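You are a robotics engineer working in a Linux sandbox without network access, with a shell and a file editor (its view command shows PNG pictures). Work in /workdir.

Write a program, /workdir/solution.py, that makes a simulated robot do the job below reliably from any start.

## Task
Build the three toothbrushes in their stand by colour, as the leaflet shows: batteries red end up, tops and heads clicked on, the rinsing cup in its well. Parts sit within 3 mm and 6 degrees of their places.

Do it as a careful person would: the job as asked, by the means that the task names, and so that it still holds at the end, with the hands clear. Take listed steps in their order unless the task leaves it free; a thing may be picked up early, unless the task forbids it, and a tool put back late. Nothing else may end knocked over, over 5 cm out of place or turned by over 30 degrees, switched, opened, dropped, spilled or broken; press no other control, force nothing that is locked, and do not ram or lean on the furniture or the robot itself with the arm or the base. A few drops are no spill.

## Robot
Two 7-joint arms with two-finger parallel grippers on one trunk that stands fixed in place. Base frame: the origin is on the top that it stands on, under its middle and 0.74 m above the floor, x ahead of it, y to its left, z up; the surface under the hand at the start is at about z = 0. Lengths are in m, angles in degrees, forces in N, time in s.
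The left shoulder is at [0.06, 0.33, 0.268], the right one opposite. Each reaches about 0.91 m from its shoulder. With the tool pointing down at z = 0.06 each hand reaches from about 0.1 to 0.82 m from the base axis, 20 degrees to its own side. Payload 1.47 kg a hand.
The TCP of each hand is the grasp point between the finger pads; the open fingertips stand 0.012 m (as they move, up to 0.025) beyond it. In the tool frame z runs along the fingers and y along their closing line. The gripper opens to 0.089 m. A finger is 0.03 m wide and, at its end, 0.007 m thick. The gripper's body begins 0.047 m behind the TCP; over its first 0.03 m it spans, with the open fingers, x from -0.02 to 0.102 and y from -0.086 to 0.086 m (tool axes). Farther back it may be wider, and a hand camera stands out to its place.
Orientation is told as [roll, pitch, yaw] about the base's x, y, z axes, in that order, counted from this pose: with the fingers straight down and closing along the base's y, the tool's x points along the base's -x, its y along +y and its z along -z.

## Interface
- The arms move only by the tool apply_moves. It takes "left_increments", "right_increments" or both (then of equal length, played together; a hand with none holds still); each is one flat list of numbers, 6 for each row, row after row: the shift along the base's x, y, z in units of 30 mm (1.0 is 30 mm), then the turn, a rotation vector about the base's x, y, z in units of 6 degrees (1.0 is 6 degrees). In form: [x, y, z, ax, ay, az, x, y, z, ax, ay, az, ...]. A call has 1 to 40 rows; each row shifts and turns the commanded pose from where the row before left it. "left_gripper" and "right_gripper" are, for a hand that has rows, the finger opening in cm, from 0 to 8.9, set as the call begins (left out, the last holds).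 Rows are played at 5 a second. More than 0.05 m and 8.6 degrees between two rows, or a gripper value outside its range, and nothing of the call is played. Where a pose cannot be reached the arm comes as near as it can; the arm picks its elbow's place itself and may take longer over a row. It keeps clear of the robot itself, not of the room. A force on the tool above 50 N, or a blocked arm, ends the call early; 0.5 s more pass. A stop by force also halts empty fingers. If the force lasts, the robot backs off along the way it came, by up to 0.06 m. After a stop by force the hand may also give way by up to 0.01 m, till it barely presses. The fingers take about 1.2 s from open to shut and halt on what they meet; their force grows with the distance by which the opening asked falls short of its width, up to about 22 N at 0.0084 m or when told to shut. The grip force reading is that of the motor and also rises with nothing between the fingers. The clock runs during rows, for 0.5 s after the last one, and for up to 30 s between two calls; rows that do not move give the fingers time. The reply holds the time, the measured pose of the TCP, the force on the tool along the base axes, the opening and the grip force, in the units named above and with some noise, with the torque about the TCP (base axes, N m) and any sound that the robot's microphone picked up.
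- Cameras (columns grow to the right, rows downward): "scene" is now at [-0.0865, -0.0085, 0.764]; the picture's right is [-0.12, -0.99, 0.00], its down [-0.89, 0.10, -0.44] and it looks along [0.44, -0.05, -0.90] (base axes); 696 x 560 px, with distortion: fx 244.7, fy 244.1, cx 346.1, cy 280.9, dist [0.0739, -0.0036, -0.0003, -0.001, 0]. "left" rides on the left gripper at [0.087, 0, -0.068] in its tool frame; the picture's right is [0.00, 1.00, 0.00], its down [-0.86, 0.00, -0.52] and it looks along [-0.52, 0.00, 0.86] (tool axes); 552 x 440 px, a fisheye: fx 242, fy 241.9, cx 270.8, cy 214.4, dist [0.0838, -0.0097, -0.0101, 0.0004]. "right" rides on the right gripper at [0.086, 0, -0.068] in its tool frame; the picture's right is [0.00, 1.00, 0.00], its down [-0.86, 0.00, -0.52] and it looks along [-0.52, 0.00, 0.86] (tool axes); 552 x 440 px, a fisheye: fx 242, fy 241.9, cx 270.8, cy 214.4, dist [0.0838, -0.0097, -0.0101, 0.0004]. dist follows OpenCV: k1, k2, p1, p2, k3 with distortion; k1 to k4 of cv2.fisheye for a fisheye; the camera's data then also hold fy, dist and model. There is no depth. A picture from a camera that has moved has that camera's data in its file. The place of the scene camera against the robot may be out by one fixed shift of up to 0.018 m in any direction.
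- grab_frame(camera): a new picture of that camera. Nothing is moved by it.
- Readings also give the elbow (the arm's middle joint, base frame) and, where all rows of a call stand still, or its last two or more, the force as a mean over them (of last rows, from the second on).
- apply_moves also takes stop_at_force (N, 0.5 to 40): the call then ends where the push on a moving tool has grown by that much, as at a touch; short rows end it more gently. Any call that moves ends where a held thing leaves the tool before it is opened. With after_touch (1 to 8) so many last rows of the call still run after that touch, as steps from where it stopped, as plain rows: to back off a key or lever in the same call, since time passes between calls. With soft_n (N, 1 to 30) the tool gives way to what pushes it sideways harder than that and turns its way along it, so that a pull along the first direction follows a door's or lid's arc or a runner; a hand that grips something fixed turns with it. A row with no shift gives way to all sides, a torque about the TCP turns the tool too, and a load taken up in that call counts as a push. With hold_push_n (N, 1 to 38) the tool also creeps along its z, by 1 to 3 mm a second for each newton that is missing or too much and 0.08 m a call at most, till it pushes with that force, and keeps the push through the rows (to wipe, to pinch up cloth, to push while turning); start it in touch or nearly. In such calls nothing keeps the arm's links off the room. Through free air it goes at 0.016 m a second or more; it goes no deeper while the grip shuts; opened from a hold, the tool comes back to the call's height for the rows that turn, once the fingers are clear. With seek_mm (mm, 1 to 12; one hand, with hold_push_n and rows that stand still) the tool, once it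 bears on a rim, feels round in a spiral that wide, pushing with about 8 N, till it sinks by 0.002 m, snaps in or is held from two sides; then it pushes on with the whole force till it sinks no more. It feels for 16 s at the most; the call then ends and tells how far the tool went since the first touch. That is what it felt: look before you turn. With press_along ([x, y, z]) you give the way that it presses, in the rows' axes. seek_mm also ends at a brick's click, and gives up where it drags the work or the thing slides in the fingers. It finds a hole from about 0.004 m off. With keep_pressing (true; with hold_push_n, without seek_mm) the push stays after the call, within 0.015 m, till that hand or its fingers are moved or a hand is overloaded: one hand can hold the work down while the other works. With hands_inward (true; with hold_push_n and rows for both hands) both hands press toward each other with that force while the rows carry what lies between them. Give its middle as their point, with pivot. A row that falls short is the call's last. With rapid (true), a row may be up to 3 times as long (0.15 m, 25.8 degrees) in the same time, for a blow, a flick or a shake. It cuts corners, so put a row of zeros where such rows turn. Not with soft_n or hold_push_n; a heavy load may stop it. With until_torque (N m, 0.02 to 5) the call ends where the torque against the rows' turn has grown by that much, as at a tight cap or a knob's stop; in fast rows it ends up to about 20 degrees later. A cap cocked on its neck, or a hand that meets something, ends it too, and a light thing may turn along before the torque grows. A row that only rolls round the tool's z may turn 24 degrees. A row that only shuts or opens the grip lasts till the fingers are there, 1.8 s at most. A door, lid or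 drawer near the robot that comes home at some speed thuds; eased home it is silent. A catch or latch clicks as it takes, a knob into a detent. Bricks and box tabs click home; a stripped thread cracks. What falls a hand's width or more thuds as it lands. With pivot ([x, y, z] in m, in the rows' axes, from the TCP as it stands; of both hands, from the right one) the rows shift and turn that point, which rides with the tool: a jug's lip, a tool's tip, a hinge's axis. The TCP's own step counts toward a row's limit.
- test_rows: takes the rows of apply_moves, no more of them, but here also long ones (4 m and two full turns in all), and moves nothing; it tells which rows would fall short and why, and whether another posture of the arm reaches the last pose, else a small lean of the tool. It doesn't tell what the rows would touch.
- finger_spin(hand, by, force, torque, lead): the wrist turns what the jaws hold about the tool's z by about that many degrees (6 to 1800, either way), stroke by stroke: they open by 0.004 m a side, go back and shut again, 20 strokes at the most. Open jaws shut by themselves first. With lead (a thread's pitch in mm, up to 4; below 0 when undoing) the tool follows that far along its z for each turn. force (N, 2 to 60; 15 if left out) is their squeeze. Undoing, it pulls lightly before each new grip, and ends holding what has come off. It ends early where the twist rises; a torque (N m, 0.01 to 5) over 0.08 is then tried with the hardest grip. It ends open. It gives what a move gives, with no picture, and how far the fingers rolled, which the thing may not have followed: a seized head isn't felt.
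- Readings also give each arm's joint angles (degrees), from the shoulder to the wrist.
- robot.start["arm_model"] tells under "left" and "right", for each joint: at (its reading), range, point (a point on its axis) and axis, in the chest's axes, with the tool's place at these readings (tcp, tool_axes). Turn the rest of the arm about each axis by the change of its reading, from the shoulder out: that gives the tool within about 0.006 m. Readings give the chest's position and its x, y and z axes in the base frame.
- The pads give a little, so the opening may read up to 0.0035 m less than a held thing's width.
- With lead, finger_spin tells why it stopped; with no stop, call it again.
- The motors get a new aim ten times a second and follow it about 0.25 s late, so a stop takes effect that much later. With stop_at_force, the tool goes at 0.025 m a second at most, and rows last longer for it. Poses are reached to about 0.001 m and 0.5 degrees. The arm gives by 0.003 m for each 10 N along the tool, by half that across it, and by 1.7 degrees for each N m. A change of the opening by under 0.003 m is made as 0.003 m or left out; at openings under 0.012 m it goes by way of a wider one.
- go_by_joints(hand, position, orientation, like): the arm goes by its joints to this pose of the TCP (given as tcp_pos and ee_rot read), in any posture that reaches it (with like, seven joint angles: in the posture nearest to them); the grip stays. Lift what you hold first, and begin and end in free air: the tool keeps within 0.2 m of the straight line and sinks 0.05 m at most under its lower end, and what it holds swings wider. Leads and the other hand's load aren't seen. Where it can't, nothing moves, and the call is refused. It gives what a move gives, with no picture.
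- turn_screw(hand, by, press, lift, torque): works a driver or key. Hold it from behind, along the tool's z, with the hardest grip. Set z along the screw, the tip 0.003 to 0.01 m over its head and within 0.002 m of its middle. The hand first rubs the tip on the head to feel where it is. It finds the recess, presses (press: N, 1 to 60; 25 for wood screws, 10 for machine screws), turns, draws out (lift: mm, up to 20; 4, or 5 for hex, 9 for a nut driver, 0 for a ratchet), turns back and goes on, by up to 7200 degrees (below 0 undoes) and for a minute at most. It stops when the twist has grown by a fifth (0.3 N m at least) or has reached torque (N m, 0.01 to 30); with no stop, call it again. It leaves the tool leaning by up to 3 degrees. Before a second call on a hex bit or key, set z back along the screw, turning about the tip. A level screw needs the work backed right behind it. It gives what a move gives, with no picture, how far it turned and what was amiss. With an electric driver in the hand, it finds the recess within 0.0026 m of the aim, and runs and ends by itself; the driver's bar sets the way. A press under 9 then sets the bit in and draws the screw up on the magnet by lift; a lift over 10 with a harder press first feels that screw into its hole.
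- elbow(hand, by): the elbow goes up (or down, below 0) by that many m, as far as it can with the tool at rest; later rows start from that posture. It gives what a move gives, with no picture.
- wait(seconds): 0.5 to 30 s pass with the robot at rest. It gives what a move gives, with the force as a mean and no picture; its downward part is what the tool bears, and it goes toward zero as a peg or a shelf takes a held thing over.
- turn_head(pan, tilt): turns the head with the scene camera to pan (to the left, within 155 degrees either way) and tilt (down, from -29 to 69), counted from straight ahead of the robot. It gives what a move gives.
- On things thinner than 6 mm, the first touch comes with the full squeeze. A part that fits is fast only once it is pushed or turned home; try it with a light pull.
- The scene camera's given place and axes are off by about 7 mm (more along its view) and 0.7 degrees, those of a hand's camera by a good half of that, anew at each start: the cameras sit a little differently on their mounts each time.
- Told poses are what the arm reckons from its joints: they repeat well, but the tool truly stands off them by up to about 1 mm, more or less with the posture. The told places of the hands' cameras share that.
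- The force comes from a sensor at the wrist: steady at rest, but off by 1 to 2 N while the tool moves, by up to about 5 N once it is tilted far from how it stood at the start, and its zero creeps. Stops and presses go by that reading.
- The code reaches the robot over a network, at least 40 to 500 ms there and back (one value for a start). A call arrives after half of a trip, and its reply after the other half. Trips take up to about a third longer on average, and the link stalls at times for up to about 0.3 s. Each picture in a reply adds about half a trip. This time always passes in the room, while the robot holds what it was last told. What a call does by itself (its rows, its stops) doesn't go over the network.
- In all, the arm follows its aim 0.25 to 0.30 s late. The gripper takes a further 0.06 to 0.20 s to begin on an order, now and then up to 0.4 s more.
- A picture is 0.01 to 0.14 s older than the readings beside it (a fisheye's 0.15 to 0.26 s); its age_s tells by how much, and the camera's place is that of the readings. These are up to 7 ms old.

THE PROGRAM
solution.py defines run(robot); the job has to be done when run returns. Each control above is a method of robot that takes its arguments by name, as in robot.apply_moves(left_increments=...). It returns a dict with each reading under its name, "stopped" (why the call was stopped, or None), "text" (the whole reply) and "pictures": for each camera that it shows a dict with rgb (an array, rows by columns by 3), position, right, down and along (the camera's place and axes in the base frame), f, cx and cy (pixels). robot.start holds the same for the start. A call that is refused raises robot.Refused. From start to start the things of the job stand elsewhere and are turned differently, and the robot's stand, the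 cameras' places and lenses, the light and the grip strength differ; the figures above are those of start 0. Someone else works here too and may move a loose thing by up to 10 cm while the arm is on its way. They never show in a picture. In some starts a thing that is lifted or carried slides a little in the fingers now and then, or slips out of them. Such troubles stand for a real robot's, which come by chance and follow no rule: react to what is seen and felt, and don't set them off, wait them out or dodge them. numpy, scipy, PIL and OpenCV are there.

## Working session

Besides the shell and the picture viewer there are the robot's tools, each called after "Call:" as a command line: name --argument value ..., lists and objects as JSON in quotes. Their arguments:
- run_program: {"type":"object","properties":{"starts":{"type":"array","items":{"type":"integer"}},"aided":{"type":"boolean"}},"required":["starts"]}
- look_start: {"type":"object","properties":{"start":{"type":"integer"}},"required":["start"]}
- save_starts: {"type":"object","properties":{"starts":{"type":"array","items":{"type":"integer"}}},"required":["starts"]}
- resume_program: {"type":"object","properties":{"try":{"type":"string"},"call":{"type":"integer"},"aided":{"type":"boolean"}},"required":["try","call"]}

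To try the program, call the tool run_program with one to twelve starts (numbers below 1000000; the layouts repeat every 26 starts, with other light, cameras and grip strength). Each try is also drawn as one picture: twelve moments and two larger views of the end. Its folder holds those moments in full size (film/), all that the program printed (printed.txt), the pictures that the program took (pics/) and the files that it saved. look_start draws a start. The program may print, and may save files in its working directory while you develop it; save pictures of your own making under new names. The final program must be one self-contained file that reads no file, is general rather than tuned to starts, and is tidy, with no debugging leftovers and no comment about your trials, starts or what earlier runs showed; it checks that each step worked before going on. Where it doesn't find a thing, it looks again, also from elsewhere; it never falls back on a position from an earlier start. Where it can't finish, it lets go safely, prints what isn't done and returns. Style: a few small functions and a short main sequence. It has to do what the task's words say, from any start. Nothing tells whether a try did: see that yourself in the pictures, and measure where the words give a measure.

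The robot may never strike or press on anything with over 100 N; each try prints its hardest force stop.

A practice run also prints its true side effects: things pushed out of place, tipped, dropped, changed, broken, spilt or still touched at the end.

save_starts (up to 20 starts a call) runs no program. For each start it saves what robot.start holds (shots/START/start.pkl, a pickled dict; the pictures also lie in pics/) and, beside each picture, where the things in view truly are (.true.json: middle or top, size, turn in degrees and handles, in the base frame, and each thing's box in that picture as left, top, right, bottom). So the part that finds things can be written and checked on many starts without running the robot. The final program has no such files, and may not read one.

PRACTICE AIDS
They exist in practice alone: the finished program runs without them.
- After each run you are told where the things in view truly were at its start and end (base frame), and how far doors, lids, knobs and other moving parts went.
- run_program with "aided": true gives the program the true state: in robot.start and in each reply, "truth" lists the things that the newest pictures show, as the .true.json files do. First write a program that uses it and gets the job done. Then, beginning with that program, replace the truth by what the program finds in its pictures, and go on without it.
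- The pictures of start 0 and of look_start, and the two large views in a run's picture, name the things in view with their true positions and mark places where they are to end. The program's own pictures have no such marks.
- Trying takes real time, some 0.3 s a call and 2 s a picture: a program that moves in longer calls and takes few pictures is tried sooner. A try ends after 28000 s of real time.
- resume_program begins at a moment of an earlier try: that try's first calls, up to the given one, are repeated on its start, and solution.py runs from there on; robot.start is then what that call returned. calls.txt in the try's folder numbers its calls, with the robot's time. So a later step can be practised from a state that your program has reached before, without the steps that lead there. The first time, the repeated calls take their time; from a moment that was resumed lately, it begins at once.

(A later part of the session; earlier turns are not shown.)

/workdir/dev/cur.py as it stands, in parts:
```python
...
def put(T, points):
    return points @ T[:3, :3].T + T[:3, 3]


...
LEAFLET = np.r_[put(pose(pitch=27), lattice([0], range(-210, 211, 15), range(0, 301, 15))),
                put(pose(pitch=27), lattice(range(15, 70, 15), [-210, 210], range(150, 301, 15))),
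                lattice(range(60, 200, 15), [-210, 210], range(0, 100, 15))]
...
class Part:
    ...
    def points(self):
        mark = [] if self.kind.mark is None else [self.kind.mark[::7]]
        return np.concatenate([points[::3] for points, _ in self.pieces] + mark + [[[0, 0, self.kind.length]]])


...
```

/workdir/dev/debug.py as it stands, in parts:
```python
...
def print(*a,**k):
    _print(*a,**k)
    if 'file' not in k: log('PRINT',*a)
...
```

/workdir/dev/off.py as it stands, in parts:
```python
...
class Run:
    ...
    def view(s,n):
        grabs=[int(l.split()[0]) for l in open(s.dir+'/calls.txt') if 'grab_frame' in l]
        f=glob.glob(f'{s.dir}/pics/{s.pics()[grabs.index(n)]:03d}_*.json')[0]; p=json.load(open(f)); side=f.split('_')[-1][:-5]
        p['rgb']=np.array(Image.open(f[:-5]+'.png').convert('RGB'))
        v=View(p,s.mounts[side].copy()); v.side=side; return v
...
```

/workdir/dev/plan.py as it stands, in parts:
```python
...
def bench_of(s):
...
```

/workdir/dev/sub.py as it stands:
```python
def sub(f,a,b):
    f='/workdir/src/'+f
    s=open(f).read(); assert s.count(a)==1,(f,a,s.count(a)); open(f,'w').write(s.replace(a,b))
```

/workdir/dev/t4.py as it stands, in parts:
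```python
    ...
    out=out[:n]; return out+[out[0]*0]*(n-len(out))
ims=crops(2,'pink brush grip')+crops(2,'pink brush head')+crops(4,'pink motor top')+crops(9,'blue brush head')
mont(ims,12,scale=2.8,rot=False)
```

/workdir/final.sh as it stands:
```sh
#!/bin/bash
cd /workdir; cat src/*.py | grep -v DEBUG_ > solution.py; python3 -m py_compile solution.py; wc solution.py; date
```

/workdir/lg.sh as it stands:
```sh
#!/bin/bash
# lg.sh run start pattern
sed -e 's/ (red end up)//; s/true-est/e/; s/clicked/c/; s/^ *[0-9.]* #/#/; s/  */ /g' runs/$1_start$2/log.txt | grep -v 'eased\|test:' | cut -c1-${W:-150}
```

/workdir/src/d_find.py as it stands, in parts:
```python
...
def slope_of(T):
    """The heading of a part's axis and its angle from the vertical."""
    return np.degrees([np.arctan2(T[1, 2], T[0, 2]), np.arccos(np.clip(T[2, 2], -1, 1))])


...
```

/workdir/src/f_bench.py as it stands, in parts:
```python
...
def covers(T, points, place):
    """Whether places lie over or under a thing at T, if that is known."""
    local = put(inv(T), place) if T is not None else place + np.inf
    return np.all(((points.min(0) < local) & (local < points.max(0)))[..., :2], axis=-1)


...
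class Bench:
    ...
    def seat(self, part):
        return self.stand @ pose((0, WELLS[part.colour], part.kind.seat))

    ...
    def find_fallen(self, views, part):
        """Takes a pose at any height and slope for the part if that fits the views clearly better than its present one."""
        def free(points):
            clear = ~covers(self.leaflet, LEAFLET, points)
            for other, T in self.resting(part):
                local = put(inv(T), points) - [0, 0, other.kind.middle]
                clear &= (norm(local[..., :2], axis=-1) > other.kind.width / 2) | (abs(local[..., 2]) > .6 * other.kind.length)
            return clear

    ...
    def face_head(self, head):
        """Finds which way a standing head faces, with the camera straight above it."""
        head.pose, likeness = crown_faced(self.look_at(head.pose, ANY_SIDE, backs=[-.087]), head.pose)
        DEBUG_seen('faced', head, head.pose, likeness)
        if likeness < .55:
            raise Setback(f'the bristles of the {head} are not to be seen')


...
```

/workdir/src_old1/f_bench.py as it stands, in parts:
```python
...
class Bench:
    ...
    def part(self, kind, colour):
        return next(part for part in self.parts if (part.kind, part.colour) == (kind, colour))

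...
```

```bash
cd /workdir; sed -i 's/if likeness < .55:/if likeness < .4:/' src/f_bench.py; W=130 ./lg.sh 054 2008 | grep -A400 "DROP pink batt" | grep -E "green battery" | grep -v seated | head -16 | cut -c1-130; echo; W=130 ./lg.sh 054 2008 | grep -A400 "DROP pink head" | grep -E "pink head" | grep -v seated | head -24 | cut -c1-130; echo; W=130 ./lg.sh 054 2025 | grep -A400 "DROP blue batt" | grep -E "green battery" | grep -v seated | head -22 | cut -c1-130
```

```text
#403 fallen green battery 0.41 taken True (329.6 -2.2 5.1) (-32.3 44.8) e (-1.5 0.6 4.1) tilt 64
#430 fallen green battery 0.39 taken False (323.0 -1.3 12.0) (-27.9 57.9) e (1.3 0.2 1.7) tilt 64
#430 found green battery (329.6 -2.2 5.1) (-32.3 44.8) e (-1.5 0.6 4.1) tilt 64
#430 PRINT no hand can get at the green battery; looking again
#456 fallen green battery 0.48 taken True (323.2 0.6 14.6) (-30.6 61.6) e (0.9 -0.4 0.5) tilt 64
#483 fallen green battery 0.39 taken False (328.6 -0.4 9.1) (-34.4 50.9) e (-1.6 0.4 2.1) tilt 64
#483 found green battery (323.2 0.6 14.6) (-30.6 61.6) e (0.9 -0.4 0.5) tilt 64
#483 PRINT no hand can get at the green battery; looking again
#509 fallen green battery 0.44 taken True (322.1 2.2 17.1) (-31.7 66.1) e (1.5 -1.1 -0.2) tilt 64
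#536 fallen green battery 0.40 taken False (323.5 -1.2 12.1) (-28.5 58.0) e (0.9 0.3 1.6) tilt 64
#536 found green battery (322.1 2.2 17.1) (-31.7 66.1) e (1.5 -1.1 -0.2) tilt 64
#536 PRINT no hand can get at the green battery; looking again
#562 fallen green battery 0.41 taken True (328.5 -1.8 5.5) (-32.1 47.0) e (-1.0 0.5 4.5) tilt 64
#589 fallen green battery 0.43 taken True (324.5 -1.7 12.7) (-28.7 57.4) e (0.0 0.8 0.9) tilt 64
#589 PRINT no hand can get at the green battery; looking again
#615 fallen green battery 0.44 taken True (321.9 2.4 17.2) (-31.9 65.7) e (1.7 -1.3 -0.5) tilt 64

#1107 DROP pink head 0.5 (421.7 -49.6 191.0)
#1109 PRINT the pink head slipped out of the fingers; looking again
#1139 fallen pink head 0.24 taken False (320.8 97.7 87.7) (57.3 177.2) e (140.3 -154.5 -19.2) tilt 46
#1172 fallen pink head 0.16 taken False (455.9 -53.0 24.7) (170.3 123.7) e (34.5 -3.7 27.6) tilt 46
#1179 PRINT the pink head is nowhere to be seen; looking again
#1205 fallen pink head 0.43 taken True (423.4 -48.0 -3.4) (-7.6 44.0) e (11.2 -5.1 9.2) tilt 46
#1229 fallen pink head 0.19 taken False (307.9 128.5 -3.9) (0.0 0.0) e (152.3 -185.0 -0.6) tilt 46 dyaw 82
#1229 found pink head (423.4 -48.0 -3.4) (-7.6 44.0) e (11.2 -5.1 9.2) tilt 46
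#1230 PLAN pink head right cost 4.2 from (43.3 -4.9 3.9) tw -137 p 4 to (26.0 -14.8 3.7) tw -73 p -40
#1236 relocated pink head 0.34 (426.3 -48.3 -3.4) e (8.3 -4.7 9.2) tilt 46
#1236 PRINT the pink head is not where it was; looking again
#1305 fallen pink head 0.23 taken False (713.3 163.1 83.4) (-22.0 125.1) e (-282.0 -208.2 -30.4) tilt 46
#1338 fallen pink head 0.42 taken True (436.4 -49.9 3.7) (-6.0 27.8) e (6.4 -4.8 -4.0) tilt 46
#1362 fallen pink head 0.20 taken False (330.6 121.6 28.7) (0.0 0.0) e (130.8 -173.6 -33.2) tilt 46 dyaw -60
#1362 found pink head (436.4 -49.9 3.7) (-6.0 27.8) e (6.4 -4.8 -4.0) tilt 46
#1363 PLAN pink head right cost 1.7 from (43.5 -5.0 4.8) tw -135 p -7 to (26.1 -14.9 3.8) tw -77 p -35
#1369 relocated pink head 0.76 (437.8 -50.3 3.7) e (5.0 -3.7 -4.0) tilt 46
#1373 PRINT the fingers did not close on the pink head; looking again
#1404 fallen pink head 0.23 taken False (319.6 99.8 89.8) (-7.4 175.4) e (139.2 -153.9 -22.4) tilt 47
#1437 fallen pink head 0.20 taken False (323.6 99.3 13.6) (0.0 0.0) e (136.0 -150.9 -19.1) tilt 47 dyaw -179
#1444 PRINT the pink head is nowhere to be seen; looking again
#1470 fallen pink head 0.22 taken False (321.4 98.9 88.0) (126.1 179.6) e (142.8 -149.7 -20.5) tilt 47
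#1503 fallen pink head 0.15 taken False (313.4 132.1 -1.4) (0.0 0.0) e (148.3 -186.6 -4.1) tilt 47 dyaw 90
#1510 PRINT the pink head is nowhere to be seen; looking again

#349 PLAN green battery right cost 17.7 from (35.3 -18.3 2.9) tw 17 p -20 to (41.4 -2.5 2.9) tw 35 p -20
#354 relocated green battery 0.32 (338.1 -161.8 7.0) e (-16.8 -20.4 -0.0) tilt 90
#354 PRINT the green battery is not where it was; looking again
#384 fallen green battery 0.29 taken False (346.0 -199.3 -32.6) (-171.2 8.8) e (-18.3 -7.1 14.9) tilt 90
#384 found green battery (337.3 -157.8 7.0) (-85.4 90.0) e (-15.3 -24.3 -0.0) tilt 90
#408 fallen green battery 0.30 taken False (330.6 -194.8 -32.7) (-36.1 15.0) e (-11.9 -8.4 15.6) tilt 90
#408 found green battery (337.3 -157.8 7.0) (-85.4 90.0) e (-15.3 -24.3 -0.0) tilt 90
#409 PLAN green battery right cost 17.7 from (35.3 -18.2 2.9) tw 18 p -20 to (41.4 -2.5 2.9) tw 35 p -20
#414 relocated green battery 0.30 (336.9 -160.9 7.0) e (-16.0 -21.3 -0.0) tilt 90
#414 PRINT the green battery is not where it was; looking again
#444 fallen green battery 0.29 taken False (334.2 -178.8 -31.3) (-72.9 31.3) e (-14.0 -15.8 16.9) tilt 90
#444 found green battery (337.5 -157.7 7.0) (-85.5 90.0) e (-15.4 -24.3 -0.0) tilt 90
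#468 fallen green battery 0.26 taken False (329.4 -196.3 -33.5) (-23.5 15.3) e (-11.4 -8.0 16.4) tilt 90
#468 found green battery (337.5 -157.7 7.0) (-85.5 90.0) e (-15.4 -24.3 -0.0) tilt 90
#469 PLAN green battery right cost 17.6 from (35.3 -18.2 2.9) tw 18 p -20 to (41.4 -2.5 2.9) tw 35 p -20
#474 relocated green battery 0.32 (338.1 -161.3 7.0) e (-16.2 -20.8 -0.0) tilt 90
#474 PRINT the green battery is not where it was; looking again
#504 fallen green battery 0.27 taken False (346.0 -204.7 -32.8) (143.9 10.9) e (-18.2 -5.1 15.2) tilt 90
#504 found green battery (338.1 -165.4 7.0) (-85.6 90.0) e (-16.1 -16.7 -0.0) tilt 90
#527 fallen green battery 0.26 taken False (328.6 -196.1 -33.0) (-23.2 16.7) e (-11.2 -8.1 16.1) tilt 90
#527 found green battery (338.1 -165.4 7.0) (-85.6 90.0) e (-16.1 -16.7 -0.0) tilt 90
#528 PLAN green battery right cost 17.6 from (35.4 -18.9 2.9) tw 17 p -20 to (41.4 -2.5 2.9) tw 35 p -20
```

```bash
cd /workdir; cat > dev/t56.py <<'E'
from off import *
import off
off.DEBUG_fallen=lambda part,T,score: print('  ',None if T is None else (put(T,np.array([0,0,part.kind.length/2]))*1e3,slope_of(T)),round(score,2))
from plan import bench_of
for name,lay,nb,wins in (('054_start2025',23,5,[(354,384),(354,408),(414,444),(414,468)]),('054_start2008',6,10,[(1109,1139),(1179,1205),(1179,1229),(1373,1404),(1444,1470)])):
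    R=Run(name); G=[int(l.split()[0]) for l in open(R.dir+'/calls.txt') if 'grab_frame' in l]
    print([ (t['centre'],t['yaw'],t['tilt']) for r in R.rec if wins[0][0]<r['pic']<wins[1][1] for t in r['truth'] if t['tilt']>20 and ('battery' if nb==5 else 'pink brush head') in t['name']][:1])
    for a,b in wins:
        V=[R.view(n) for n in G if a<n<=b]
        B=bench_of(lay); B.stand=R.stand
        for p in B.parts[:nb]: p.built=True; p.pose=B.seat(p)
        p=B.parts[nb]; p.pose=None; print(name,len(V),end='')
        B.find_fallen(V,p)
E
python3 dev/t56.py; cd dev; python3 - <<'E'
from sub import sub
sub('f_bench.py',"            clear = ~covers(self.leaflet, LEAFLET, points)\n","            clear = (points[..., 2] > 0) & ~covers(self.leaflet, LEAFLET, points)\n")
E
cd ..; python3 dev/t56.py
```

```text
[([0.324, -0.207, 0.007], 116.0, 90)]
054_start2025 8   (array([ 342.25, -199.9 ,   -7.88]), array([-171.22,    8.77])) 0.29
054_start2025 11   (array([ 335.51, -197.97,   -8.93]), array([-34.29,  17.05])) 0.3
054_start2025 8   (array([ 337.97, -191.16,   -9.88]), array([-72.92,  31.26])) 0.29
054_start2025 11   (array([ 335.11, -198.3 ,   -9.78]), array([-21.64,  17.96])) 0.28
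[([0.46, -0.054, 0.032], -95.0, 46)]
054_start2008 8   (array([459.94, -53.22,  31.78]), array([-7.32, 46.48])) 0.7
054_start2008 8   (array([460.16, -53.28,  31.17]), array([-7.72, 46.98])) 0.69
054_start2008 11   (array([460.24, -53.63,  30.51]), array([-7.96, 46.1 ])) 0.71
054_start2008 8   (array([462.72, -51.27,  30.75]), array([-4.93, 48.32])) 0.73
054_start2008 8   (array([462.65, -51.44,  30.9 ]), array([-5.41, 48.13])) 0.72
[([0.324, -0.207, 0.007], 116.0, 90)]
054_start2025 8   (array([ 325.22, -207.31,    6.7 ]), array([22.28, 97.25])) 0.44
054_start2025 11   (array([ 325.66, -207.41,    5.96]), array([25.64, 91.2 ])) 0.54
054_start2025 8   (array([ 325.31, -207.38,    7.5 ]), array([21.83, 99.93])) 0.44
054_start2025 11   (array([ 325.68, -207.42,    6.04]), array([25.51, 91.15])) 0.55
[([0.46, -0.054, 0.032], -95.0, 46)]
054_start2008 8   (array([459.94, -53.22,  31.78]), array([-7.32, 46.48])) 0.7
054_start2008 8   (array([460.2 , -53.27,  31.2 ]), array([-7.65, 46.82])) 0.68
054_start2008 11   (array([460.24, -53.65,  30.54]), array([-8.07, 46.  ])) 0.72
054_start2008 8   (array([462.73, -51.27,  30.94]), array([-4.83, 47.97])) 0.71
054_start2008 8   (array([462.68, -51.42,  31.  ]), array([-5.17, 48.1 ])) 0.7
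```

```bash
cd /workdir; ./final.sh; cp solution.py final_v4.py; grep -n -i -E "debug|truth|open\(|pickle|start [0-9]|layout" solution.py; python3 -m pyflakes solution.py 2>&1 | head; awk 'length>130' solution.py | wc -l; python3 -c "import solution"; cat dev/chk.py
```

```text
 1381  8523 67603 solution.py
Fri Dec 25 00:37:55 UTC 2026
python3.13: No module named pyflakes
1
"""stdin: start sx sy syaw | cup x y | (grip x y, top yaw, head x y yaw) x3 ; in mm and degrees"""
import sys,numpy as np
for l in sys.stdin:
    v=list(map(float,l.replace('|',' ').split()))
    if not v: continue
    s,sx,sy,yaw,cx,cy=v[:6]; a=np.radians(yaw+90); R=np.array([[np.cos(a),-np.sin(a)],[np.sin(a),np.cos(a)]])
    loc=lambda x,y:R.T@[x-sx,y-sy]+[-4.5,-37.25]
    cup=loc(cx,cy)-[0,-126.5]; g=[];h=[];t=[]
    for k,w in enumerate((60,0,-60)):
        gx,gy,ty,hx,hy,hyaw=v[6+6*k:12+6*k]
        g.append(np.hypot(*(loc(gx,gy)-[0,w]))); h.append(np.hypot(*(loc(hx,hy)-[-1.7,w]))); t+=[(ty-yaw+180)%360-180,(hyaw-yaw+180)%360-180]
    print(int(s),'cup',np.round(cup,1),'grips',np.round(g,1),'heads',np.round(h,1),'yaw',np.abs(t).max())
```

Call:
run_program --starts '[3016,3017,3018,3019,3020,3021,3022,3023,3024,3025,3026,3027]'

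```text
start 3016: the program ran to its end; ended at 1126 s after 643 calls; force stops 0; side effects: none; picture: runs/055_start3016/film.png
truly, at the start (base frame, m): toothbrush stand middle [0.217, 0.034, 0.015], turned -28.0 degrees; rinsing cup middle [0.231, -0.31, 0.041], turned 156.0 degrees; blue brush grip middle [0.46, 0.051, 0.037], turned 73.0 degrees; battery middle [0.287, -0.246, 0.025], turned -157.0 degrees; pink brush grip middle [0.343, 0.182, 0.037], turned 94.0 degrees; battery middle [0.354, -0.301, 0.025], turned 146.0 degrees; green brush grip middle [0.393, 0.086, 0.037], turned 117.0 degrees; battery middle [0.543, -0.172, 0.025], turned 138.0 degrees; blue motor top middle [0.285, 0.333, 0.014], turned -86.0 degrees; blue brush head middle [0.4, -0.176, 0.054], turned -89.0 degrees; pink motor top middle [0.457, 0.188, 0.014], turned -146.0 degrees; pink brush head middle [0.4, -0.226, 0.054], turned -89.0 degrees; green motor top middle [0.382, 0.363, 0.014], turned 50.0 degrees; green brush head middle [0.399, -0.126, 0.054], turned -89.0 degrees; leaflet middle [0.653, 0.074, 0.133], turned -89.0 degrees; parts block middle [0.373, -0.177, 0.016], turned -89.0 degrees
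truly, at the end (base frame, m): toothbrush stand middle [0.217, 0.034, 0.015], turned -28.0 degrees; rinsing cup middle [0.298, -0.004, 0.051], turned 157.0 degrees; blue brush grip middle [0.133, 0.083, 0.047], turned 31.0 degrees; pink brush grip middle [0.185, 0.055, 0.047], turned 51.0 degrees; green brush grip middle [0.238, 0.027, 0.047], turned 92.0 degrees; blue motor top middle [0.133, 0.083, 0.113], turned -28.0 degrees; blue brush head middle [0.132, 0.082, 0.171], turned -27.0 degrees; pink motor top middle [0.185, 0.055, 0.113], turned -26.0 degrees; pink brush head middle [0.185, 0.054, 0.171], turned -27.0 degrees; green motor top middle [0.238, 0.027, 0.113], turned -29.0 degrees; green brush head middle [0.238, 0.025, 0.171], turned -27.0 degrees
the blue top slipped out of the fingers; looking again
the toothbrushes are built and the cup is in its well

start 3017: the program ran to its end; ended at 1203 s after 720 calls; force stops 0; side effects: none; picture: runs/055_start3017/film.png
truly, at the start (base frame, m): toothbrush stand middle [0.25, -0.072, 0.015], turned -79.0 degrees; rinsing cup middle [0.293, -0.472, 0.041], turned -76.0 degrees; blue brush grip middle [0.25, 0.159, 0.037], turned 37.0 degrees; battery middle [0.429, -0.153, 0.025], turned -38.0 degrees; pink brush grip middle [0.367, 0.065, 0.037], turned -101.0 degrees; battery middle [0.211, -0.363, 0.025], turned 109.0 degrees; green brush grip middle [0.363, 0.005, 0.037], turned -125.0 degrees; battery middle [0.139, -0.241, 0.025], turned 173.0 degrees; blue motor top middle [0.27, 0.272, 0.014], turned -163.0 degrees; blue brush head middle [0.444, -0.309, 0.054], turned -93.0 degrees; pink motor top middle [0.327, 0.119, 0.014], turned 6.0 degrees; pink brush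 head middle [0.442, -0.359, 0.054], turned -93.0 degrees; green motor top middle [0.429, 0.208, 0.014], turned 102.0 degrees; green brush head middle [0.447, -0.259, 0.054], turned -93.0 degrees; parts block middle [0.418, -0.308, 0.016], turned -93.0 degrees; leaflet middle [0.601, -0.043, 0.133], turned -94.0 degrees
truly, at the end (base frame, m): toothbrush stand middle [0.25, -0.072, 0.015], turned -79.0 degrees; rinsing cup middle [0.271, -0.159, 0.051], turned -4.0 degrees; blue brush grip middle [0.235, 0.025, 0.047], turned 17.0 degrees; pink brush grip middle [0.247, -0.034, 0.047], turned -115.0 degrees; green brush grip middle [0.258, -0.092, 0.047], turned -131.0 degrees; blue motor top middle [0.235, 0.025, 0.113], turned -80.0 degrees; blue brush head middle [0.234, 0.025, 0.171], turned -79.0 degrees; pink motor top middle [0.247, -0.034, 0.113], turned -78.0 degrees; pink brush head middle [0.245, -0.034, 0.171], turned -79.0 degrees; green motor top middle [0.258, -0.092, 0.113], turned -81.0 degrees; green brush head middle [0.257, -0.093, 0.171], turned -78.0 degrees; parts block middle [0.417, -0.308, 0.016], turned -93.0 degrees
the green head has slid in the fingers and may have turned; looking again
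the toothbrushes are built and the cup is in its well

start 3018: the program ran to its end; ended at 1179 s after 659 calls; force stops 0; side effects: none; picture: runs/055_start3018/film.png
truly, at the start (base frame, m): toothbrush stand middle [0.307, 0.04, 0.015], turned 91.0 degrees; rinsing cup middle [0.135, -0.432, 0.041], turned 21.0 degrees; blue brush grip middle [0.123, 0.075, 0.037], turned 117.0 degrees; battery middle [0.344, -0.205, 0.025], turned 149.0 degrees; pink brush grip middle [0.14, 0.178, 0.037], turned -168.0 degrees; battery middle [0.426, -0.143, 0.025], turned -54.0 degrees; green brush grip middle [0.181, 0.24, 0.037], turned -175.0 degrees; battery middle [0.54, -0.363, 0.025], turned 17.0 degrees; blue motor top middle [0.394, 0.363, 0.014], turned -65.0 degrees; blue brush head middle [0.448, -0.364, 0.054], turned -66.0 degrees; pink motor top middle [0.472, -0.041, 0.014], turned -127.0 degrees; pink brush head middle [0.468, -0.41, 0.054], turned -66.0 degrees; green motor top middle [0.429, 0.111, 0.014], turned 73.0 degrees; green brush head middle [0.428, -0.318, 0.054], turned -66.0 degrees; leaflet middle [0.641, -0.112, 0.133], turned -87.0 degrees; parts block middle [0.424, -0.375, 0.016], turned -66.0 degrees
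truly, at the end (base frame, m): toothbrush stand middle [0.307, 0.04, 0.015], turned 91.0 degrees; rinsing cup middle [0.302, 0.13, 0.051], turned 151.0 degrees; blue brush grip middle [0.303, -0.058, 0.047], turned 133.0 degrees; pink brush grip middle [0.303, 0.003, 0.047], turned -167.0 degrees; green brush grip middle [0.302, 0.062, 0.047], turned 156.0 degrees; blue motor top middle [0.303, -0.058, 0.113], turned 91.0 degrees; blue brush head middle [0.304, -0.058, 0.171], turned 91.0 degrees; pink motor top middle [0.303, 0.003, 0.113], turned 90.0 degrees; pink brush head middle [0.305, 0.003, 0.171], turned 90.0 degrees; green motor top middle [0.302, 0.062, 0.113], turned 91.0 degrees; green brush head middle [0.304, 0.062, 0.171], turned 90.0 degrees; parts block middle [0.424, -0.376, 0.016], turned -66.0 degrees
the fingers did not close on the yellow cup; looking again
the toothbrushes are built and the cup is in its well

start 3019: the program ran to its end; ended at 1354 s after 681 calls; force stops 0; side effects: none; picture: runs/055_start3019/film.png
truly, at the start (base frame, m): toothbrush stand middle [0.275, 0.072, 0.015], turned 89.0 degrees; rinsing cup middle [0.272, -0.187, 0.041], turned 68.0 degrees; blue brush grip middle [0.464, 0.11, 0.037], turned 106.0 degrees; battery middle [0.435, -0.249, 0.025], turned 51.0 degrees; pink brush grip middle [0.482, 0.17, 0.037], turned -71.0 degrees; battery middle [0.41, -0.187, 0.025], turned -55.0 degrees; green brush grip middle [0.196, 0.45, 0.037], turned 37.0 degrees; battery middle [0.17, -0.071, 0.025], turned 76.0 degrees; blue motor top middle [0.276, 0.357, 0.014], turned 158.0 degrees; blue brush head middle [0.486, -0.067, 0.054], turned -110.0 degrees; pink motor top middle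 [0.381, 0.206, 0.014], turned -45.0 degrees; pink brush head middle [0.469, -0.115, 0.054], turned -110.0 degrees; green motor top middle [0.469, 0.396, 0.014], turned -141.0 degrees; green brush head middle [0.503, -0.02, 0.054], turned -110.0 degrees; parts block middle [0.461, -0.059, 0.016], turned -110.0 degrees; leaflet middle [0.659, 0.102, 0.133], turned -89.0 degrees
truly, at the end (base frame, m): toothbrush stand middle [0.275, 0.072, 0.015], turned 89.0 degrees; rinsing cup middle [0.273, 0.163, 0.051], turned 91.0 degrees; blue brush grip middle [0.268, -0.026, 0.047], turned 74.0 degrees; pink brush grip middle [0.27, 0.034, 0.047], turned -101.0 degrees; green brush grip middle [0.271, 0.094, 0.047], turned -68.0 degrees; blue motor top middle [0.268, -0.026, 0.113], turned 88.0 degrees; blue brush head middle [0.27, -0.026, 0.171], turned 89.0 degrees; pink motor top middle [0.27, 0.034, 0.113], turned 89.0 degrees; pink brush head middle [0.271, 0.034, 0.171], turned 89.0 degrees; green motor top middle [0.271, 0.094, 0.113], turned 88.0 degrees; green brush head middle [0.273, 0.093, 0.171], turned 89.0 degrees
the yellow cup is not where it was; looking again
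the toothbrushes are built and the cup is in its well

start 3020: the program ran to its end; ended at 1288 s after 641 calls; force stops 0; side effects: none; picture: runs/055_start3020/film.png
truly, at the start (base frame, m): toothbrush stand middle [0.198, -0.062, 0.015], turned 14.0 degrees; rinsing cup middle [0.129, -0.43, 0.041], turned -29.0 degrees; blue brush grip middle [0.223, 0.061, 0.037], turned -29.0 degrees; battery middle [0.532, -0.085, 0.025], turned 5.0 degrees; pink brush grip middle [0.384, 0.004, 0.037], turned -16.0 degrees; battery middle [0.419, -0.346, 0.025], turned -155.0 degrees; green brush grip middle [0.479, 0.204, 0.037], turned 177.0 degrees; battery middle [0.327, -0.202, 0.025], turned -99.0 degrees; blue motor top middle [0.402, 0.274, 0.014], turned 41.0 degrees; blue brush head middle [0.535, -0.282, 0.054], turned -101.0 degrees; pink motor top middle [0.351, 0.079, 0.014], turned -52.0 degrees; pink brush head middle [0.525, -0.331, 0.054], turned -101.0 degrees; green motor top middle [0.3, 0.132, 0.014], turned 106.0 degrees; green brush head middle [0.544, -0.232, 0.054], turned -101.0 degrees; parts block middle [0.509, -0.277, 0.016], turned -101.0 degrees; leaflet middle [0.663, 0.066, 0.133], turned -89.0 degrees
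truly, at the end (base frame, m): toothbrush stand middle [0.198, -0.062, 0.015], turned 14.0 degrees; rinsing cup middle [0.285, -0.036, 0.051], turned 75.0 degrees; blue brush grip middle [0.103, -0.082, 0.047], turned -16.0 degrees; pink brush grip middle [0.161, -0.067, 0.047], turned 14.0 degrees; green brush grip middle [0.22, -0.052, 0.047], turned 130.0 degrees; blue motor top middle [0.103, -0.082, 0.113], turned 14.0 degrees; blue brush head middle [0.103, -0.083, 0.171], turned 14.0 degrees; pink motor top middle [0.161, -0.067, 0.113], turned 14.0 degrees; pink brush head middle [0.161, -0.069, 0.171], turned 14.0 degrees; green motor top middle [0.22, -0.052, 0.113], turned 12.0 degrees; green brush head middle [0.22, -0.054, 0.171], turned 13.0 degrees; parts block middle [0.508, -0.278, 0.016], turned -101.0 degrees
the toothbrushes are built and the cup is in its well

start 3021: the program ran to its end; ended at 1776 s after 862 calls; force stops 0; side effects: none; picture: runs/055_start3021/film.png
truly, at the start (base frame, m): toothbrush stand middle [0.229, -0.038, 0.015], turned -16.0 degrees; rinsing cup middle [0.166, -0.3, 0.041], turned 88.0 degrees; blue brush grip middle [0.457, 0.004, 0.037], turned 162.0 degrees; battery middle [0.183, -0.159, 0.025], turned -144.0 degrees; pink brush grip middle [0.237, 0.178, 0.037], turned 49.0 degrees; battery middle [0.288, -0.226, 0.025], turned 99.0 degrees; green brush grip middle [0.318, 0.1, 0.037], turned 51.0 degrees; battery middle [0.453, -0.075, 0.025], turned 23.0 degrees; blue motor top middle [0.286, 0.329, 0.014], turned -83.0 degrees; blue brush head middle [0.427, -0.258, 0.054], turned -83.0 degrees; pink motor top middle [0.434, 0.171, 0.014], turned 144.0 degrees; pink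 brush head middle [0.433, -0.307, 0.054], turned -83.0 degrees; green motor top middle [0.508, 0.244, 0.014], turned 97.0 degrees; green brush head middle [0.42, -0.208, 0.054], turned -83.0 degrees; parts block middle [0.4, -0.261, 0.016], turned -83.0 degrees; leaflet middle [0.666, 0.045, 0.133], turned -91.0 degrees
truly, at the end (base frame, m): toothbrush stand middle [0.229, -0.038, 0.015], turned -16.0 degrees; rinsing cup middle [0.317, -0.059, 0.051], turned 88.0 degrees; blue brush grip middle [0.137, -0.007, 0.047], turned -168.0 degrees; pink brush grip middle [0.194, -0.023, 0.047], turned 19.0 degrees; green brush grip middle [0.252, -0.04, 0.047], turned 51.0 degrees; blue motor top middle [0.137, -0.007, 0.113], turned -15.0 degrees; blue brush head middle [0.136, -0.008, 0.171], turned -16.0 degrees; pink motor top middle [0.194, -0.023, 0.113], turned -17.0 degrees; pink brush head middle [0.194, -0.025, 0.171], turned -16.0 degrees; green motor top middle [0.252, -0.04, 0.113], turned -15.0 degrees; green brush head middle [0.252, -0.041, 0.171], turned -16.0 degrees; parts block middle [0.4, -0.26, 0.016], turned -83.0 degrees
the blue top slipped out of the fingers; looking again
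the green top slipped out of the fingers; looking again
the blue head has slid in the fingers and may have turned; looking again
the toothbrushes are built and the cup is in its well

start 3022: the program ran to its end; ended at 1160 s after 654 calls; force stops 0; side effects: none; picture: runs/055_start3022/film.png
truly, at the start (base frame, m): toothbrush stand middle [0.319, 0.076, 0.015], turned -82.0 degrees; rinsing cup middle [0.203, -0.249, 0.041], turned 172.0 degrees; blue brush grip middle [0.544, 0.434, 0.037], turned -126.0 degrees; battery middle [0.425, -0.366, 0.025], turned -171.0 degrees; pink brush grip middle [0.212, 0.09, 0.037], turned 14.0 degrees; battery middle [0.309, -0.105, 0.025], turned -158.0 degrees; green brush grip middle [0.426, 0.148, 0.037], turned -85.0 degrees; battery middle [0.16, 0.09, 0.025], turned 102.0 degrees; blue motor top middle [0.27, 0.468, 0.014], turned 32.0 degrees; blue brush head middle [0.44, -0.175, 0.054], turned -96.0 degrees; pink motor top middle [0.24, 0.292, 0.014], turned -169.0 degrees; pink brush head middle [0.436, -0.225, 0.054], turned -96.0 degrees; green motor top middle [0.297, 0.387, 0.014], turned -171.0 degrees; green brush head middle [0.445, -0.125, 0.054], turned -96.0 degrees; parts block middle [0.414, -0.172, 0.016], turned -96.0 degrees; leaflet middle [0.567, 0.149, 0.133], turned -93.0 degrees
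truly, at the end (base frame, m): toothbrush stand middle [0.319, 0.076, 0.015], turned -82.0 degrees; rinsing cup middle [0.336, -0.013, 0.051], turned 90.0 degrees; blue brush grip middle [0.31, 0.174, 0.047], turned -162.0 degrees; pink brush grip middle [0.318, 0.114, 0.047], turned 53.0 degrees; green brush grip middle [0.326, 0.055, 0.047], turned -106.0 degrees; blue motor top middle [0.31, 0.174, 0.113], turned -80.0 degrees; blue brush head middle [0.308, 0.173, 0.171], turned -82.0 degrees; pink motor top middle [0.318, 0.114, 0.113], turned -80.0 degrees; pink brush head middle [0.317, 0.114, 0.171], turned -82.0 degrees; green motor top middle [0.326, 0.055, 0.113], turned -81.0 degrees; green brush head middle [0.325, 0.055, 0.171], turned -82.0 degrees
the toothbrushes are built and the cup is in its well

start 3023: the program ran to its end; ended at 1136 s after 651 calls; force stops 0; side effects: none; picture: runs/055_start3023/film.png
truly, at the start (base frame, m): toothbrush stand middle [0.379, -0.165, 0.015], turned -164.0 degrees; rinsing cup middle [0.296, -0.53, 0.041], turned -140.0 degrees; blue brush grip middle [0.173, 0.225, 0.037], turned 125.0 degrees; battery middle [0.334, -0.339, 0.025], turned -34.0 degrees; pink brush grip middle [0.389, 0.078, 0.037], turned -15.0 degrees; battery middle [0.238, -0.44, 0.025], turned -83.0 degrees; green brush grip middle [0.265, 0.286, 0.037], turned 129.0 degrees; battery middle [0.212, -0.207, 0.025], turned 54.0 degrees; blue motor top middle [0.47, 0.2, 0.014], turned -3.0 degrees; blue brush head middle [0.462, -0.42, 0.054], turned -99.0 degrees; pink motor top middle [0.306, -0.021, 0.037], turned -87.0 degrees; pink brush head middle [0.454, -0.47, 0.054], turned -99.0 degrees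; green motor top middle [0.319, 0.035, 0.037], turned -76.0 degrees; green brush head middle [0.469, -0.371, 0.054], turned -99.0 degrees; leaflet middle [0.651, -0.159, 0.133], turned -86.0 degrees; parts block middle [0.436, -0.416, 0.016], turned -99.0 degrees
truly, at the end (base frame, m): toothbrush stand middle [0.379, -0.165, 0.015], turned -164.0 degrees; rinsing cup middle [0.293, -0.193, 0.051], turned -66.0 degrees; blue brush grip middle [0.475, -0.142, 0.047], turned -102.0 degrees; pink brush grip middle [0.416, -0.159, 0.047], turned -44.0 degrees; green brush grip middle [0.359, -0.175, 0.047], turned 126.0 degrees; blue motor top middle [0.475, -0.142, 0.113], turned -165.0 degrees; blue brush head middle [0.474, -0.141, 0.171], turned -164.0 degrees; pink motor top middle [0.416, -0.159, 0.113], turned -163.0 degrees; pink brush head middle [0.415, -0.157, 0.171], turned -165.0 degrees; green motor top middle [0.359, -0.175, 0.113], turned -164.0 degrees; green brush head middle [0.359, -0.173, 0.171], turned -164.0 degrees; parts block middle [0.435, -0.417, 0.016], turned -99.0 degrees
the green head has slid in the fingers and may have turned; looking again
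the toothbrushes are built and the cup is in its well

start 3024: the program ran to its end; ended at 1319 s after 725 calls; force stops 0; side effects: none; picture: runs/055_start3024/film.png
truly, at the start (base frame, m): toothbrush stand middle [0.226, 0.132, 0.015], turned 140.0 degrees; rinsing cup middle [0.336, -0.335, 0.041], turned -132.0 degrees; blue brush grip middle [0.336, 0.304, 0.037], turned -108.0 degrees; battery middle [0.125, -0.179, 0.025], turned 115.0 degrees; pink brush grip middle [0.497, 0.326, 0.037], turned 91.0 degrees; battery middle [0.521, -0.064, 0.025], turned -38.0 degrees; green brush grip middle [0.232, 0.499, 0.037], turned -99.0 degrees; battery middle [0.406, 0.051, 0.025], turned 66.0 degrees; blue motor top middle [0.48, 0.404, 0.014], turned 138.0 degrees; blue brush head middle [0.408, -0.183, 0.054], turned -99.0 degrees; pink motor top middle [0.446, 0.233, 0.014], turned 105.0 degrees; pink brush head middle [0.4, -0.232, 0.054], turned -99.0 degrees; green motor top middle [0.361, 0.382, 0.014], turned -116.0 degrees; green brush head middle [0.416, -0.133, 0.054], turned -99.0 degrees; leaflet middle [0.66, 0.115, 0.133], turned -90.0 degrees; parts block middle [0.382, -0.179, 0.016], turned -99.0 degrees
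truly, at the end (base frame, m): toothbrush stand middle [0.226, 0.132, 0.015], turned 140.0 degrees; rinsing cup middle [0.154, 0.187, 0.051], turned 97.0 degrees; blue brush grip middle [0.297, 0.067, 0.047], turned -147.0 degrees; pink brush grip middle [0.251, 0.105, 0.047], turned 33.0 degrees; green brush grip middle [0.207, 0.144, 0.047], turned 164.0 degrees; blue motor top middle [0.297, 0.067, 0.113], turned 140.0 degrees; blue brush head middle [0.298, 0.068, 0.171], turned 140.0 degrees; pink motor top middle [0.251, 0.105, 0.113], turned 139.0 degrees; pink brush head middle [0.252, 0.107, 0.171], turned 140.0 degrees; green motor top middle [0.207, 0.144, 0.113], turned 139.0 degrees; green brush head middle [0.208, 0.145, 0.171], turned 140.0 degrees; parts block middle [0.381, -0.179, 0.016], turned -99.0 degrees
the green top slipped out of the fingers; looking again
the toothbrushes are built and the cup is in its well

start 3025: the program ran to its end; ended at 1339 s after 716 calls; force stops 0; side effects: none; picture: runs/055_start3025/film.png
truly, at the start (base frame, m): toothbrush stand middle [0.262, -0.031, 0.015], turned 75.0 degrees; rinsing cup middle [0.272, -0.414, 0.041], turned -2.0 degrees; blue brush grip middle [0.531, 0.315, 0.037], turned -97.0 degrees; battery middle [0.425, -0.067, 0.025], turned 137.0 degrees; pink brush grip middle [0.206, 0.33, 0.037], turned 64.0 degrees; battery middle [0.385, -0.063, 0.025], turned -168.0 degrees; green brush grip middle [0.402, 0.322, 0.037], turned -40.0 degrees; battery middle [0.42, -0.01, 0.025], turned -89.0 degrees; blue motor top middle [0.607, 0.305, 0.014], turned -27.0 degrees; blue brush head middle [0.482, -0.241, 0.054], turned -101.0 degrees; pink motor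 top middle [0.418, 0.173, 0.014], turned -138.0 degrees; pink brush head middle [0.472, -0.29, 0.054], turned -101.0 degrees; green motor top middle [0.437, 0.265, 0.014], turned 178.0 degrees; green brush head middle [0.491, -0.192, 0.054], turned -101.0 degrees; parts block middle [0.456, -0.236, 0.016], turned -101.0 degrees; leaflet middle [0.672, 0.028, 0.133], turned -92.0 degrees
truly, at the end (base frame, m): toothbrush stand middle [0.262, -0.031, 0.015], turned 75.0 degrees; rinsing cup middle [0.281, 0.057, 0.051], turned 91.0 degrees; blue brush grip middle [0.232, -0.124, 0.047], turned -157.0 degrees; pink brush grip middle [0.248, -0.066, 0.047], turned 110.0 degrees; green brush grip middle [0.264, -0.008, 0.047], turned -100.0 degrees; blue motor top middle [0.232, -0.124, 0.113], turned 74.0 degrees; blue brush head middle [0.234, -0.124, 0.171], turned 75.0 degrees; pink motor top middle [0.248, -0.066, 0.113], turned 77.0 degrees; pink brush head middle [0.25, -0.066, 0.171], turned 75.0 degrees; green motor top middle [0.264, -0.008, 0.113], turned 76.0 degrees; green brush head middle [0.265, -0.008, 0.171], turned 75.0 degrees; parts block middle [0.455, -0.235, 0.016], turned -100.0 degrees
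the blue top slipped out of the fingers; looking again
the toothbrushes are built and the cup is in its well

start 3026: the program ran to its end; ended at 1087 s after 618 calls; force stops 0; side effects: none; picture: runs/055_start3026/film.png
truly, at the start (base frame, m): toothbrush stand middle [0.328, 0.119, 0.015], turned -89.0 degrees; rinsing cup middle [0.312, -0.304, 0.041], turned -143.0 degrees; blue brush grip middle [0.174, 0.507, 0.037], turned 97.0 degrees; battery middle [0.199, 0.125, 0.025], turned 68.0 degrees; pink brush grip middle [0.485, 0.364, 0.037], turned -173.0 degrees; battery middle [0.132, -0.125, 0.025], turned 109.0 degrees; green brush grip middle [0.452, 0.053, 0.037], turned 136.0 degrees; battery middle [0.486, 0.112, 0.025], turned -110.0 degrees; blue motor top middle [0.311, 0.42, 0.014], turned 32.0 degrees; blue brush head middle [0.469, -0.182, 0.054], turned -104.0 degrees; pink motor top middle [0.428, 0.262, 0.014], turned -43.0 degrees; pink brush head middle [0.456, -0.231, 0.054], turned -104.0 degrees; green motor top middle [0.408, 0.392, 0.014], turned 109.0 degrees; green brush head middle [0.481, -0.134, 0.054], turned -104.0 degrees; parts block middle [0.443, -0.176, 0.016], turned -104.0 degrees; leaflet middle [0.666, 0.08, 0.133], turned -87.0 degrees
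truly, at the end (base frame, m): toothbrush stand middle [0.328, 0.119, 0.015], turned -89.0 degrees; rinsing cup middle [0.335, 0.029, 0.051], turned -132.0 degrees; blue brush grip middle [0.33, 0.217, 0.047], turned 23.0 degrees; pink brush grip middle [0.331, 0.157, 0.047], turned 142.0 degrees; green brush grip middle [0.332, 0.097, 0.047], turned 152.0 degrees; blue motor top middle [0.33, 0.217, 0.113], turned -88.0 degrees; blue brush head middle [0.328, 0.217, 0.171], turned -89.0 degrees; pink motor top middle [0.331, 0.157, 0.113], turned -89.0 degrees; pink brush head middle [0.329, 0.157, 0.171], turned -90.0 degrees; green motor top middle [0.332, 0.097, 0.113], turned -88.0 degrees; green brush head middle [0.331, 0.097, 0.171], turned -89.0 degrees; parts block middle [0.441, -0.178, 0.016], turned -105.0 degrees
the toothbrushes are built and the cup is in its well

start 3027: the program ran to its end; ended at 1149 s after 645 calls; force stops 0; side effects: none; picture: runs/055_start3027/film.png
truly, at the start (base frame, m): toothbrush stand middle [0.281, 0.05, 0.015], turned -92.0 degrees; rinsing cup middle [0.275, -0.369, 0.041], turned 103.0 degrees; blue brush grip middle [0.195, 0.449, 0.037], turned -114.0 degrees; battery middle [0.173, 0.072, 0.025], turned -38.0 degrees; pink brush grip middle [0.162, 0.218, 0.037], turned -139.0 degrees; battery middle [0.437, -0.042, 0.025], turned 150.0 degrees; green brush grip middle [0.442, 0.122, 0.037], turned -166.0 degrees; battery middle [0.104, -0.091, 0.025], turned -175.0 degrees; blue motor top middle [0.401, 0.421, 0.014], turned -30.0 degrees; blue brush head middle [0.32, -0.207, 0.054], turned -106.0 degrees; pink motor top middle [0.434, 0.227, 0.014], turned -175.0 degrees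; pink brush head middle [0.307, -0.255, 0.054], turned -106.0 degrees; green motor top middle [0.41, 0.327, 0.014], turned -4.0 degrees; green brush head middle [0.334, -0.159, 0.054], turned -106.0 degrees; parts block middle [0.295, -0.2, 0.016], turned -106.0 degrees; leaflet middle [0.619, 0.125, 0.133], turned -93.0 degrees
truly, at the end (base frame, m): toothbrush stand middle [0.281, 0.05, 0.015], turned -92.0 degrees; rinsing cup middle [0.282, -0.04, 0.051], turned 118.0 degrees; blue brush grip middle [0.288, 0.148, 0.047], turned 171.0 degrees; pink brush grip middle [0.286, 0.088, 0.047], turned -157.0 degrees; green brush grip middle [0.284, 0.028, 0.047], turned 177.0 degrees; blue motor top middle [0.288, 0.148, 0.113], turned -89.0 degrees; blue brush head middle [0.287, 0.148, 0.171], turned -92.0 degrees; pink motor top middle [0.286, 0.088, 0.113], turned -91.0 degrees; pink brush head middle [0.285, 0.088, 0.171], turned -92.0 degrees; green motor top middle [0.284, 0.028, 0.113], turned -90.0 degrees; green brush head middle [0.283, 0.028, 0.171], turned -92.0 degrees; parts block middle [0.293, -0.201, 0.016], turned -106.0 degrees
the toothbrushes are built and the cup is in its well
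```

```bash
cd /workdir; python3 dev/chk.py <<'E'
3016 217 34 -28 | 298 -4 | 133 83 -28 132 82 -27 | 185 55 -26 185 54 -27 | 238 27 -29 238 25 -27
3017 250 -72 -79 | 271 -159 | 235 25 -80 234 25 -79 | 247 -34 -78 245 -34 -79 | 258 -92 -81 257 -93 -78
3018 307 40 91 | 302 130 | 303 -58 91 304 -58 91 | 303 3 90 305 3 90 | 302 62 91 304 62 90
3019 275 72 89 | 273 163 | 268 -26 88 270 -26 89 | 270 34 89 271 34 89 | 271 94 88 273 93 89
3020 198 -62 14 | 285 -36 | 103 -82 14 103 -83 14 | 161 -67 14 161 -69 14 | 220 -52 12 220 -54 13
3021 229 -38 -16 | 317 -59 | 137 -7 -15 136 -8 -16 | 194 -23 -17 194 -25 -16 | 252 -40 -15 252 -41 -16
3022 319 76 -82 | 336 -13 | 310 174 -80 308 173 -82 | 318 114 -80 317 114 -82 | 326 55 -81 325 55 -82
3023 379 -165 -164 | 293 -193 | 475 -142 -165 474 -141 -164 | 416 -159 -163 415 -157 -165 | 359 -175 -164 359 -173 -164
3024 226 132 140 | 154 187 | 297 67 140 298 68 140 | 251 105 139 252 107 140 | 207 144 139 208 145 140
3025 262 -31 75 | 281 57 | 232 -124 74 234 -124 75 | 248 -66 77 250 -66 75 | 264 -8 76 265 -8 75
3026 328 119 -89 | 335 29 | 330 217 -88 328 217 -89 | 331 157 -89 329 157 -90 | 332 97 -88 331 97 -89
3027 281 50 -92 | 282 -40 | 288 148 -89 287 148 -92 | 286 88 -91 285 88 -92 | 284 28 -90 283 28 -92
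E
ls runs/055_start3016/film; tail -75 runs/055_start3018/calls.txt | awk '{printf "%s:%s:%s ",$1,$2,substr($4,1,5)}'; ls runs/055_start3018/pics/*.png | tail -22 | xargs -n1 basename | tr '\n' ' '
```

```text
3016 cup [-0.  -0.1] grips [0.7 1.3 1.2] heads [0.5 0.4 0.9] yaw 2.0
3017 cup [-0.5 -0.2] grips [1.1 0.7 1.7] heads [1.  1.1 0.8] yaw 2.0
3018 cup [-1.1 -0.8] grips [1.4 0.4 0.7] heads [2.  0.3 0.7] yaw 1.0
3019 cup [-0.9 -1.7] grips [1.2 0.8 0.8] heads [1.  1.  1.8] yaw 1.0
3020 cup [-0.3 -1.5] grips [1.  0.4 1. ] heads [0.2 0.7 0.6] yaw 2.0
3021 cup [-0.4 -1.1] grips [0.3 0.6 0.1] heads [0.6 0.1 0.7] yaw 1.0
3022 cup [-0.1 -1.2] grips [1.1 0.6 1.1] heads [0.4 0.8 1.1] yaw 2.0
3023 cup [-1.3 -1.1] grips [1.4 0.1 0.9] heads [0.8 0.7 1.5] yaw 1.0
3024 cup [-0.4 -1.3] grips [1.1 0.8 1.6] heads [1.  1.3 1.3] yaw 1.0
3025 cup [-0.1 -0.7] grips [0.5 0.2 0.5] heads [0.2 0.4 0.4] yaw 2.0
3026 cup [ 0.9 -0.9] grips [1.1 1.1 1.1] heads [1.3 1.3 0.7] yaw 1.0
3027 cup [-0.4 -0.7] grips [1.3 1.2 1.1] heads [0.9 0.9 0.8] yaw 3.0
00_0s.png
01_40s.png
02_82s.png
03_130s.png
04_188s.png
05_264s.png
06_366s.png
07_509s.png
08_700s.png
09_821s.png
10_966s.png
11_1126s.png
585:1056.3:wait 586:1056.5:grab_ 587:1058.5:go_by 588:1059.6:wait 589:1059.8:grab_ 590:1061.8:go_by 591:1071.3:test_ 592:1073.2:go_by 593:1075.1:go_by 594:1076.1:apply 595:1077.3:wait 596:1077.4:grab_ 597:1078.7:apply 598:1080.7:go_by 599:1082.5:go_by 600:1083.8:test_ 601:1085.7:apply 602:1087.9:go_by 603:1088.8:apply 604:1089.9:wait 605:1090.0:grab_ 606:1092.1:apply 607:1099.8:apply 608:1101.9:apply 609:1104.4:apply 610:1106.1:apply 611:1108.1:go_by 612:1110.7:go_by 613:1113.4:go_by 614:1115.7:apply 615:1116.8:wait 616:1116.9:grab_ 617:1118.5:apply 618:1119.6:apply 619:1120.7:apply 620:1121.8:apply 621:1125.9:apply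 622:1127.8:apply 623:1129.3:apply 624:1130.5:wait 625:1130.6:grab_ 626:1131.7:apply 627:1133.7:go_by 628:1135.5:go_by 629:1137.2:apply 630:1137.4:test_ 631:1139.6:go_by 632:1141.8:go_by 633:1142.9:wait 634:1143.1:grab_ 635:1145.4:go_by 636:1147.4:go_by 637:1147.8:test_ 638:1149.9:go_by 639:1151.9:go_by 640:1153.0:wait 641:1153.2:grab_ 642:1155.4:go_by 643:1157.4:go_by 644:1157.8:test_ 645:1159.8:go_by 646:1161.8:go_by 647:1163.0:wait 648:1163.1:grab_ 649:1165.3:go_by 650:1167.3:go_by 651:1167.8:test_ 652:1169.6:go_by 653:1171.5:go_by 654:1172.6:apply 655:1173.7:wait 656:1173.8:grab_ 657:1175.0:apply 658:1176.9:go_by 659:1178.7:go_by 562_right.png 571_right.png 580_right.png 587_right.png 602_right.png 611_right.png 623_left.png 626_left.png 629_left.png 632_left.png 636_right.png 639_right.png 642_right.png 645_right.png 653_left.png 662_right.png 673_right.png 683_right.png 692_left.png 699_left.png 706_left.png 714_left.png 
```

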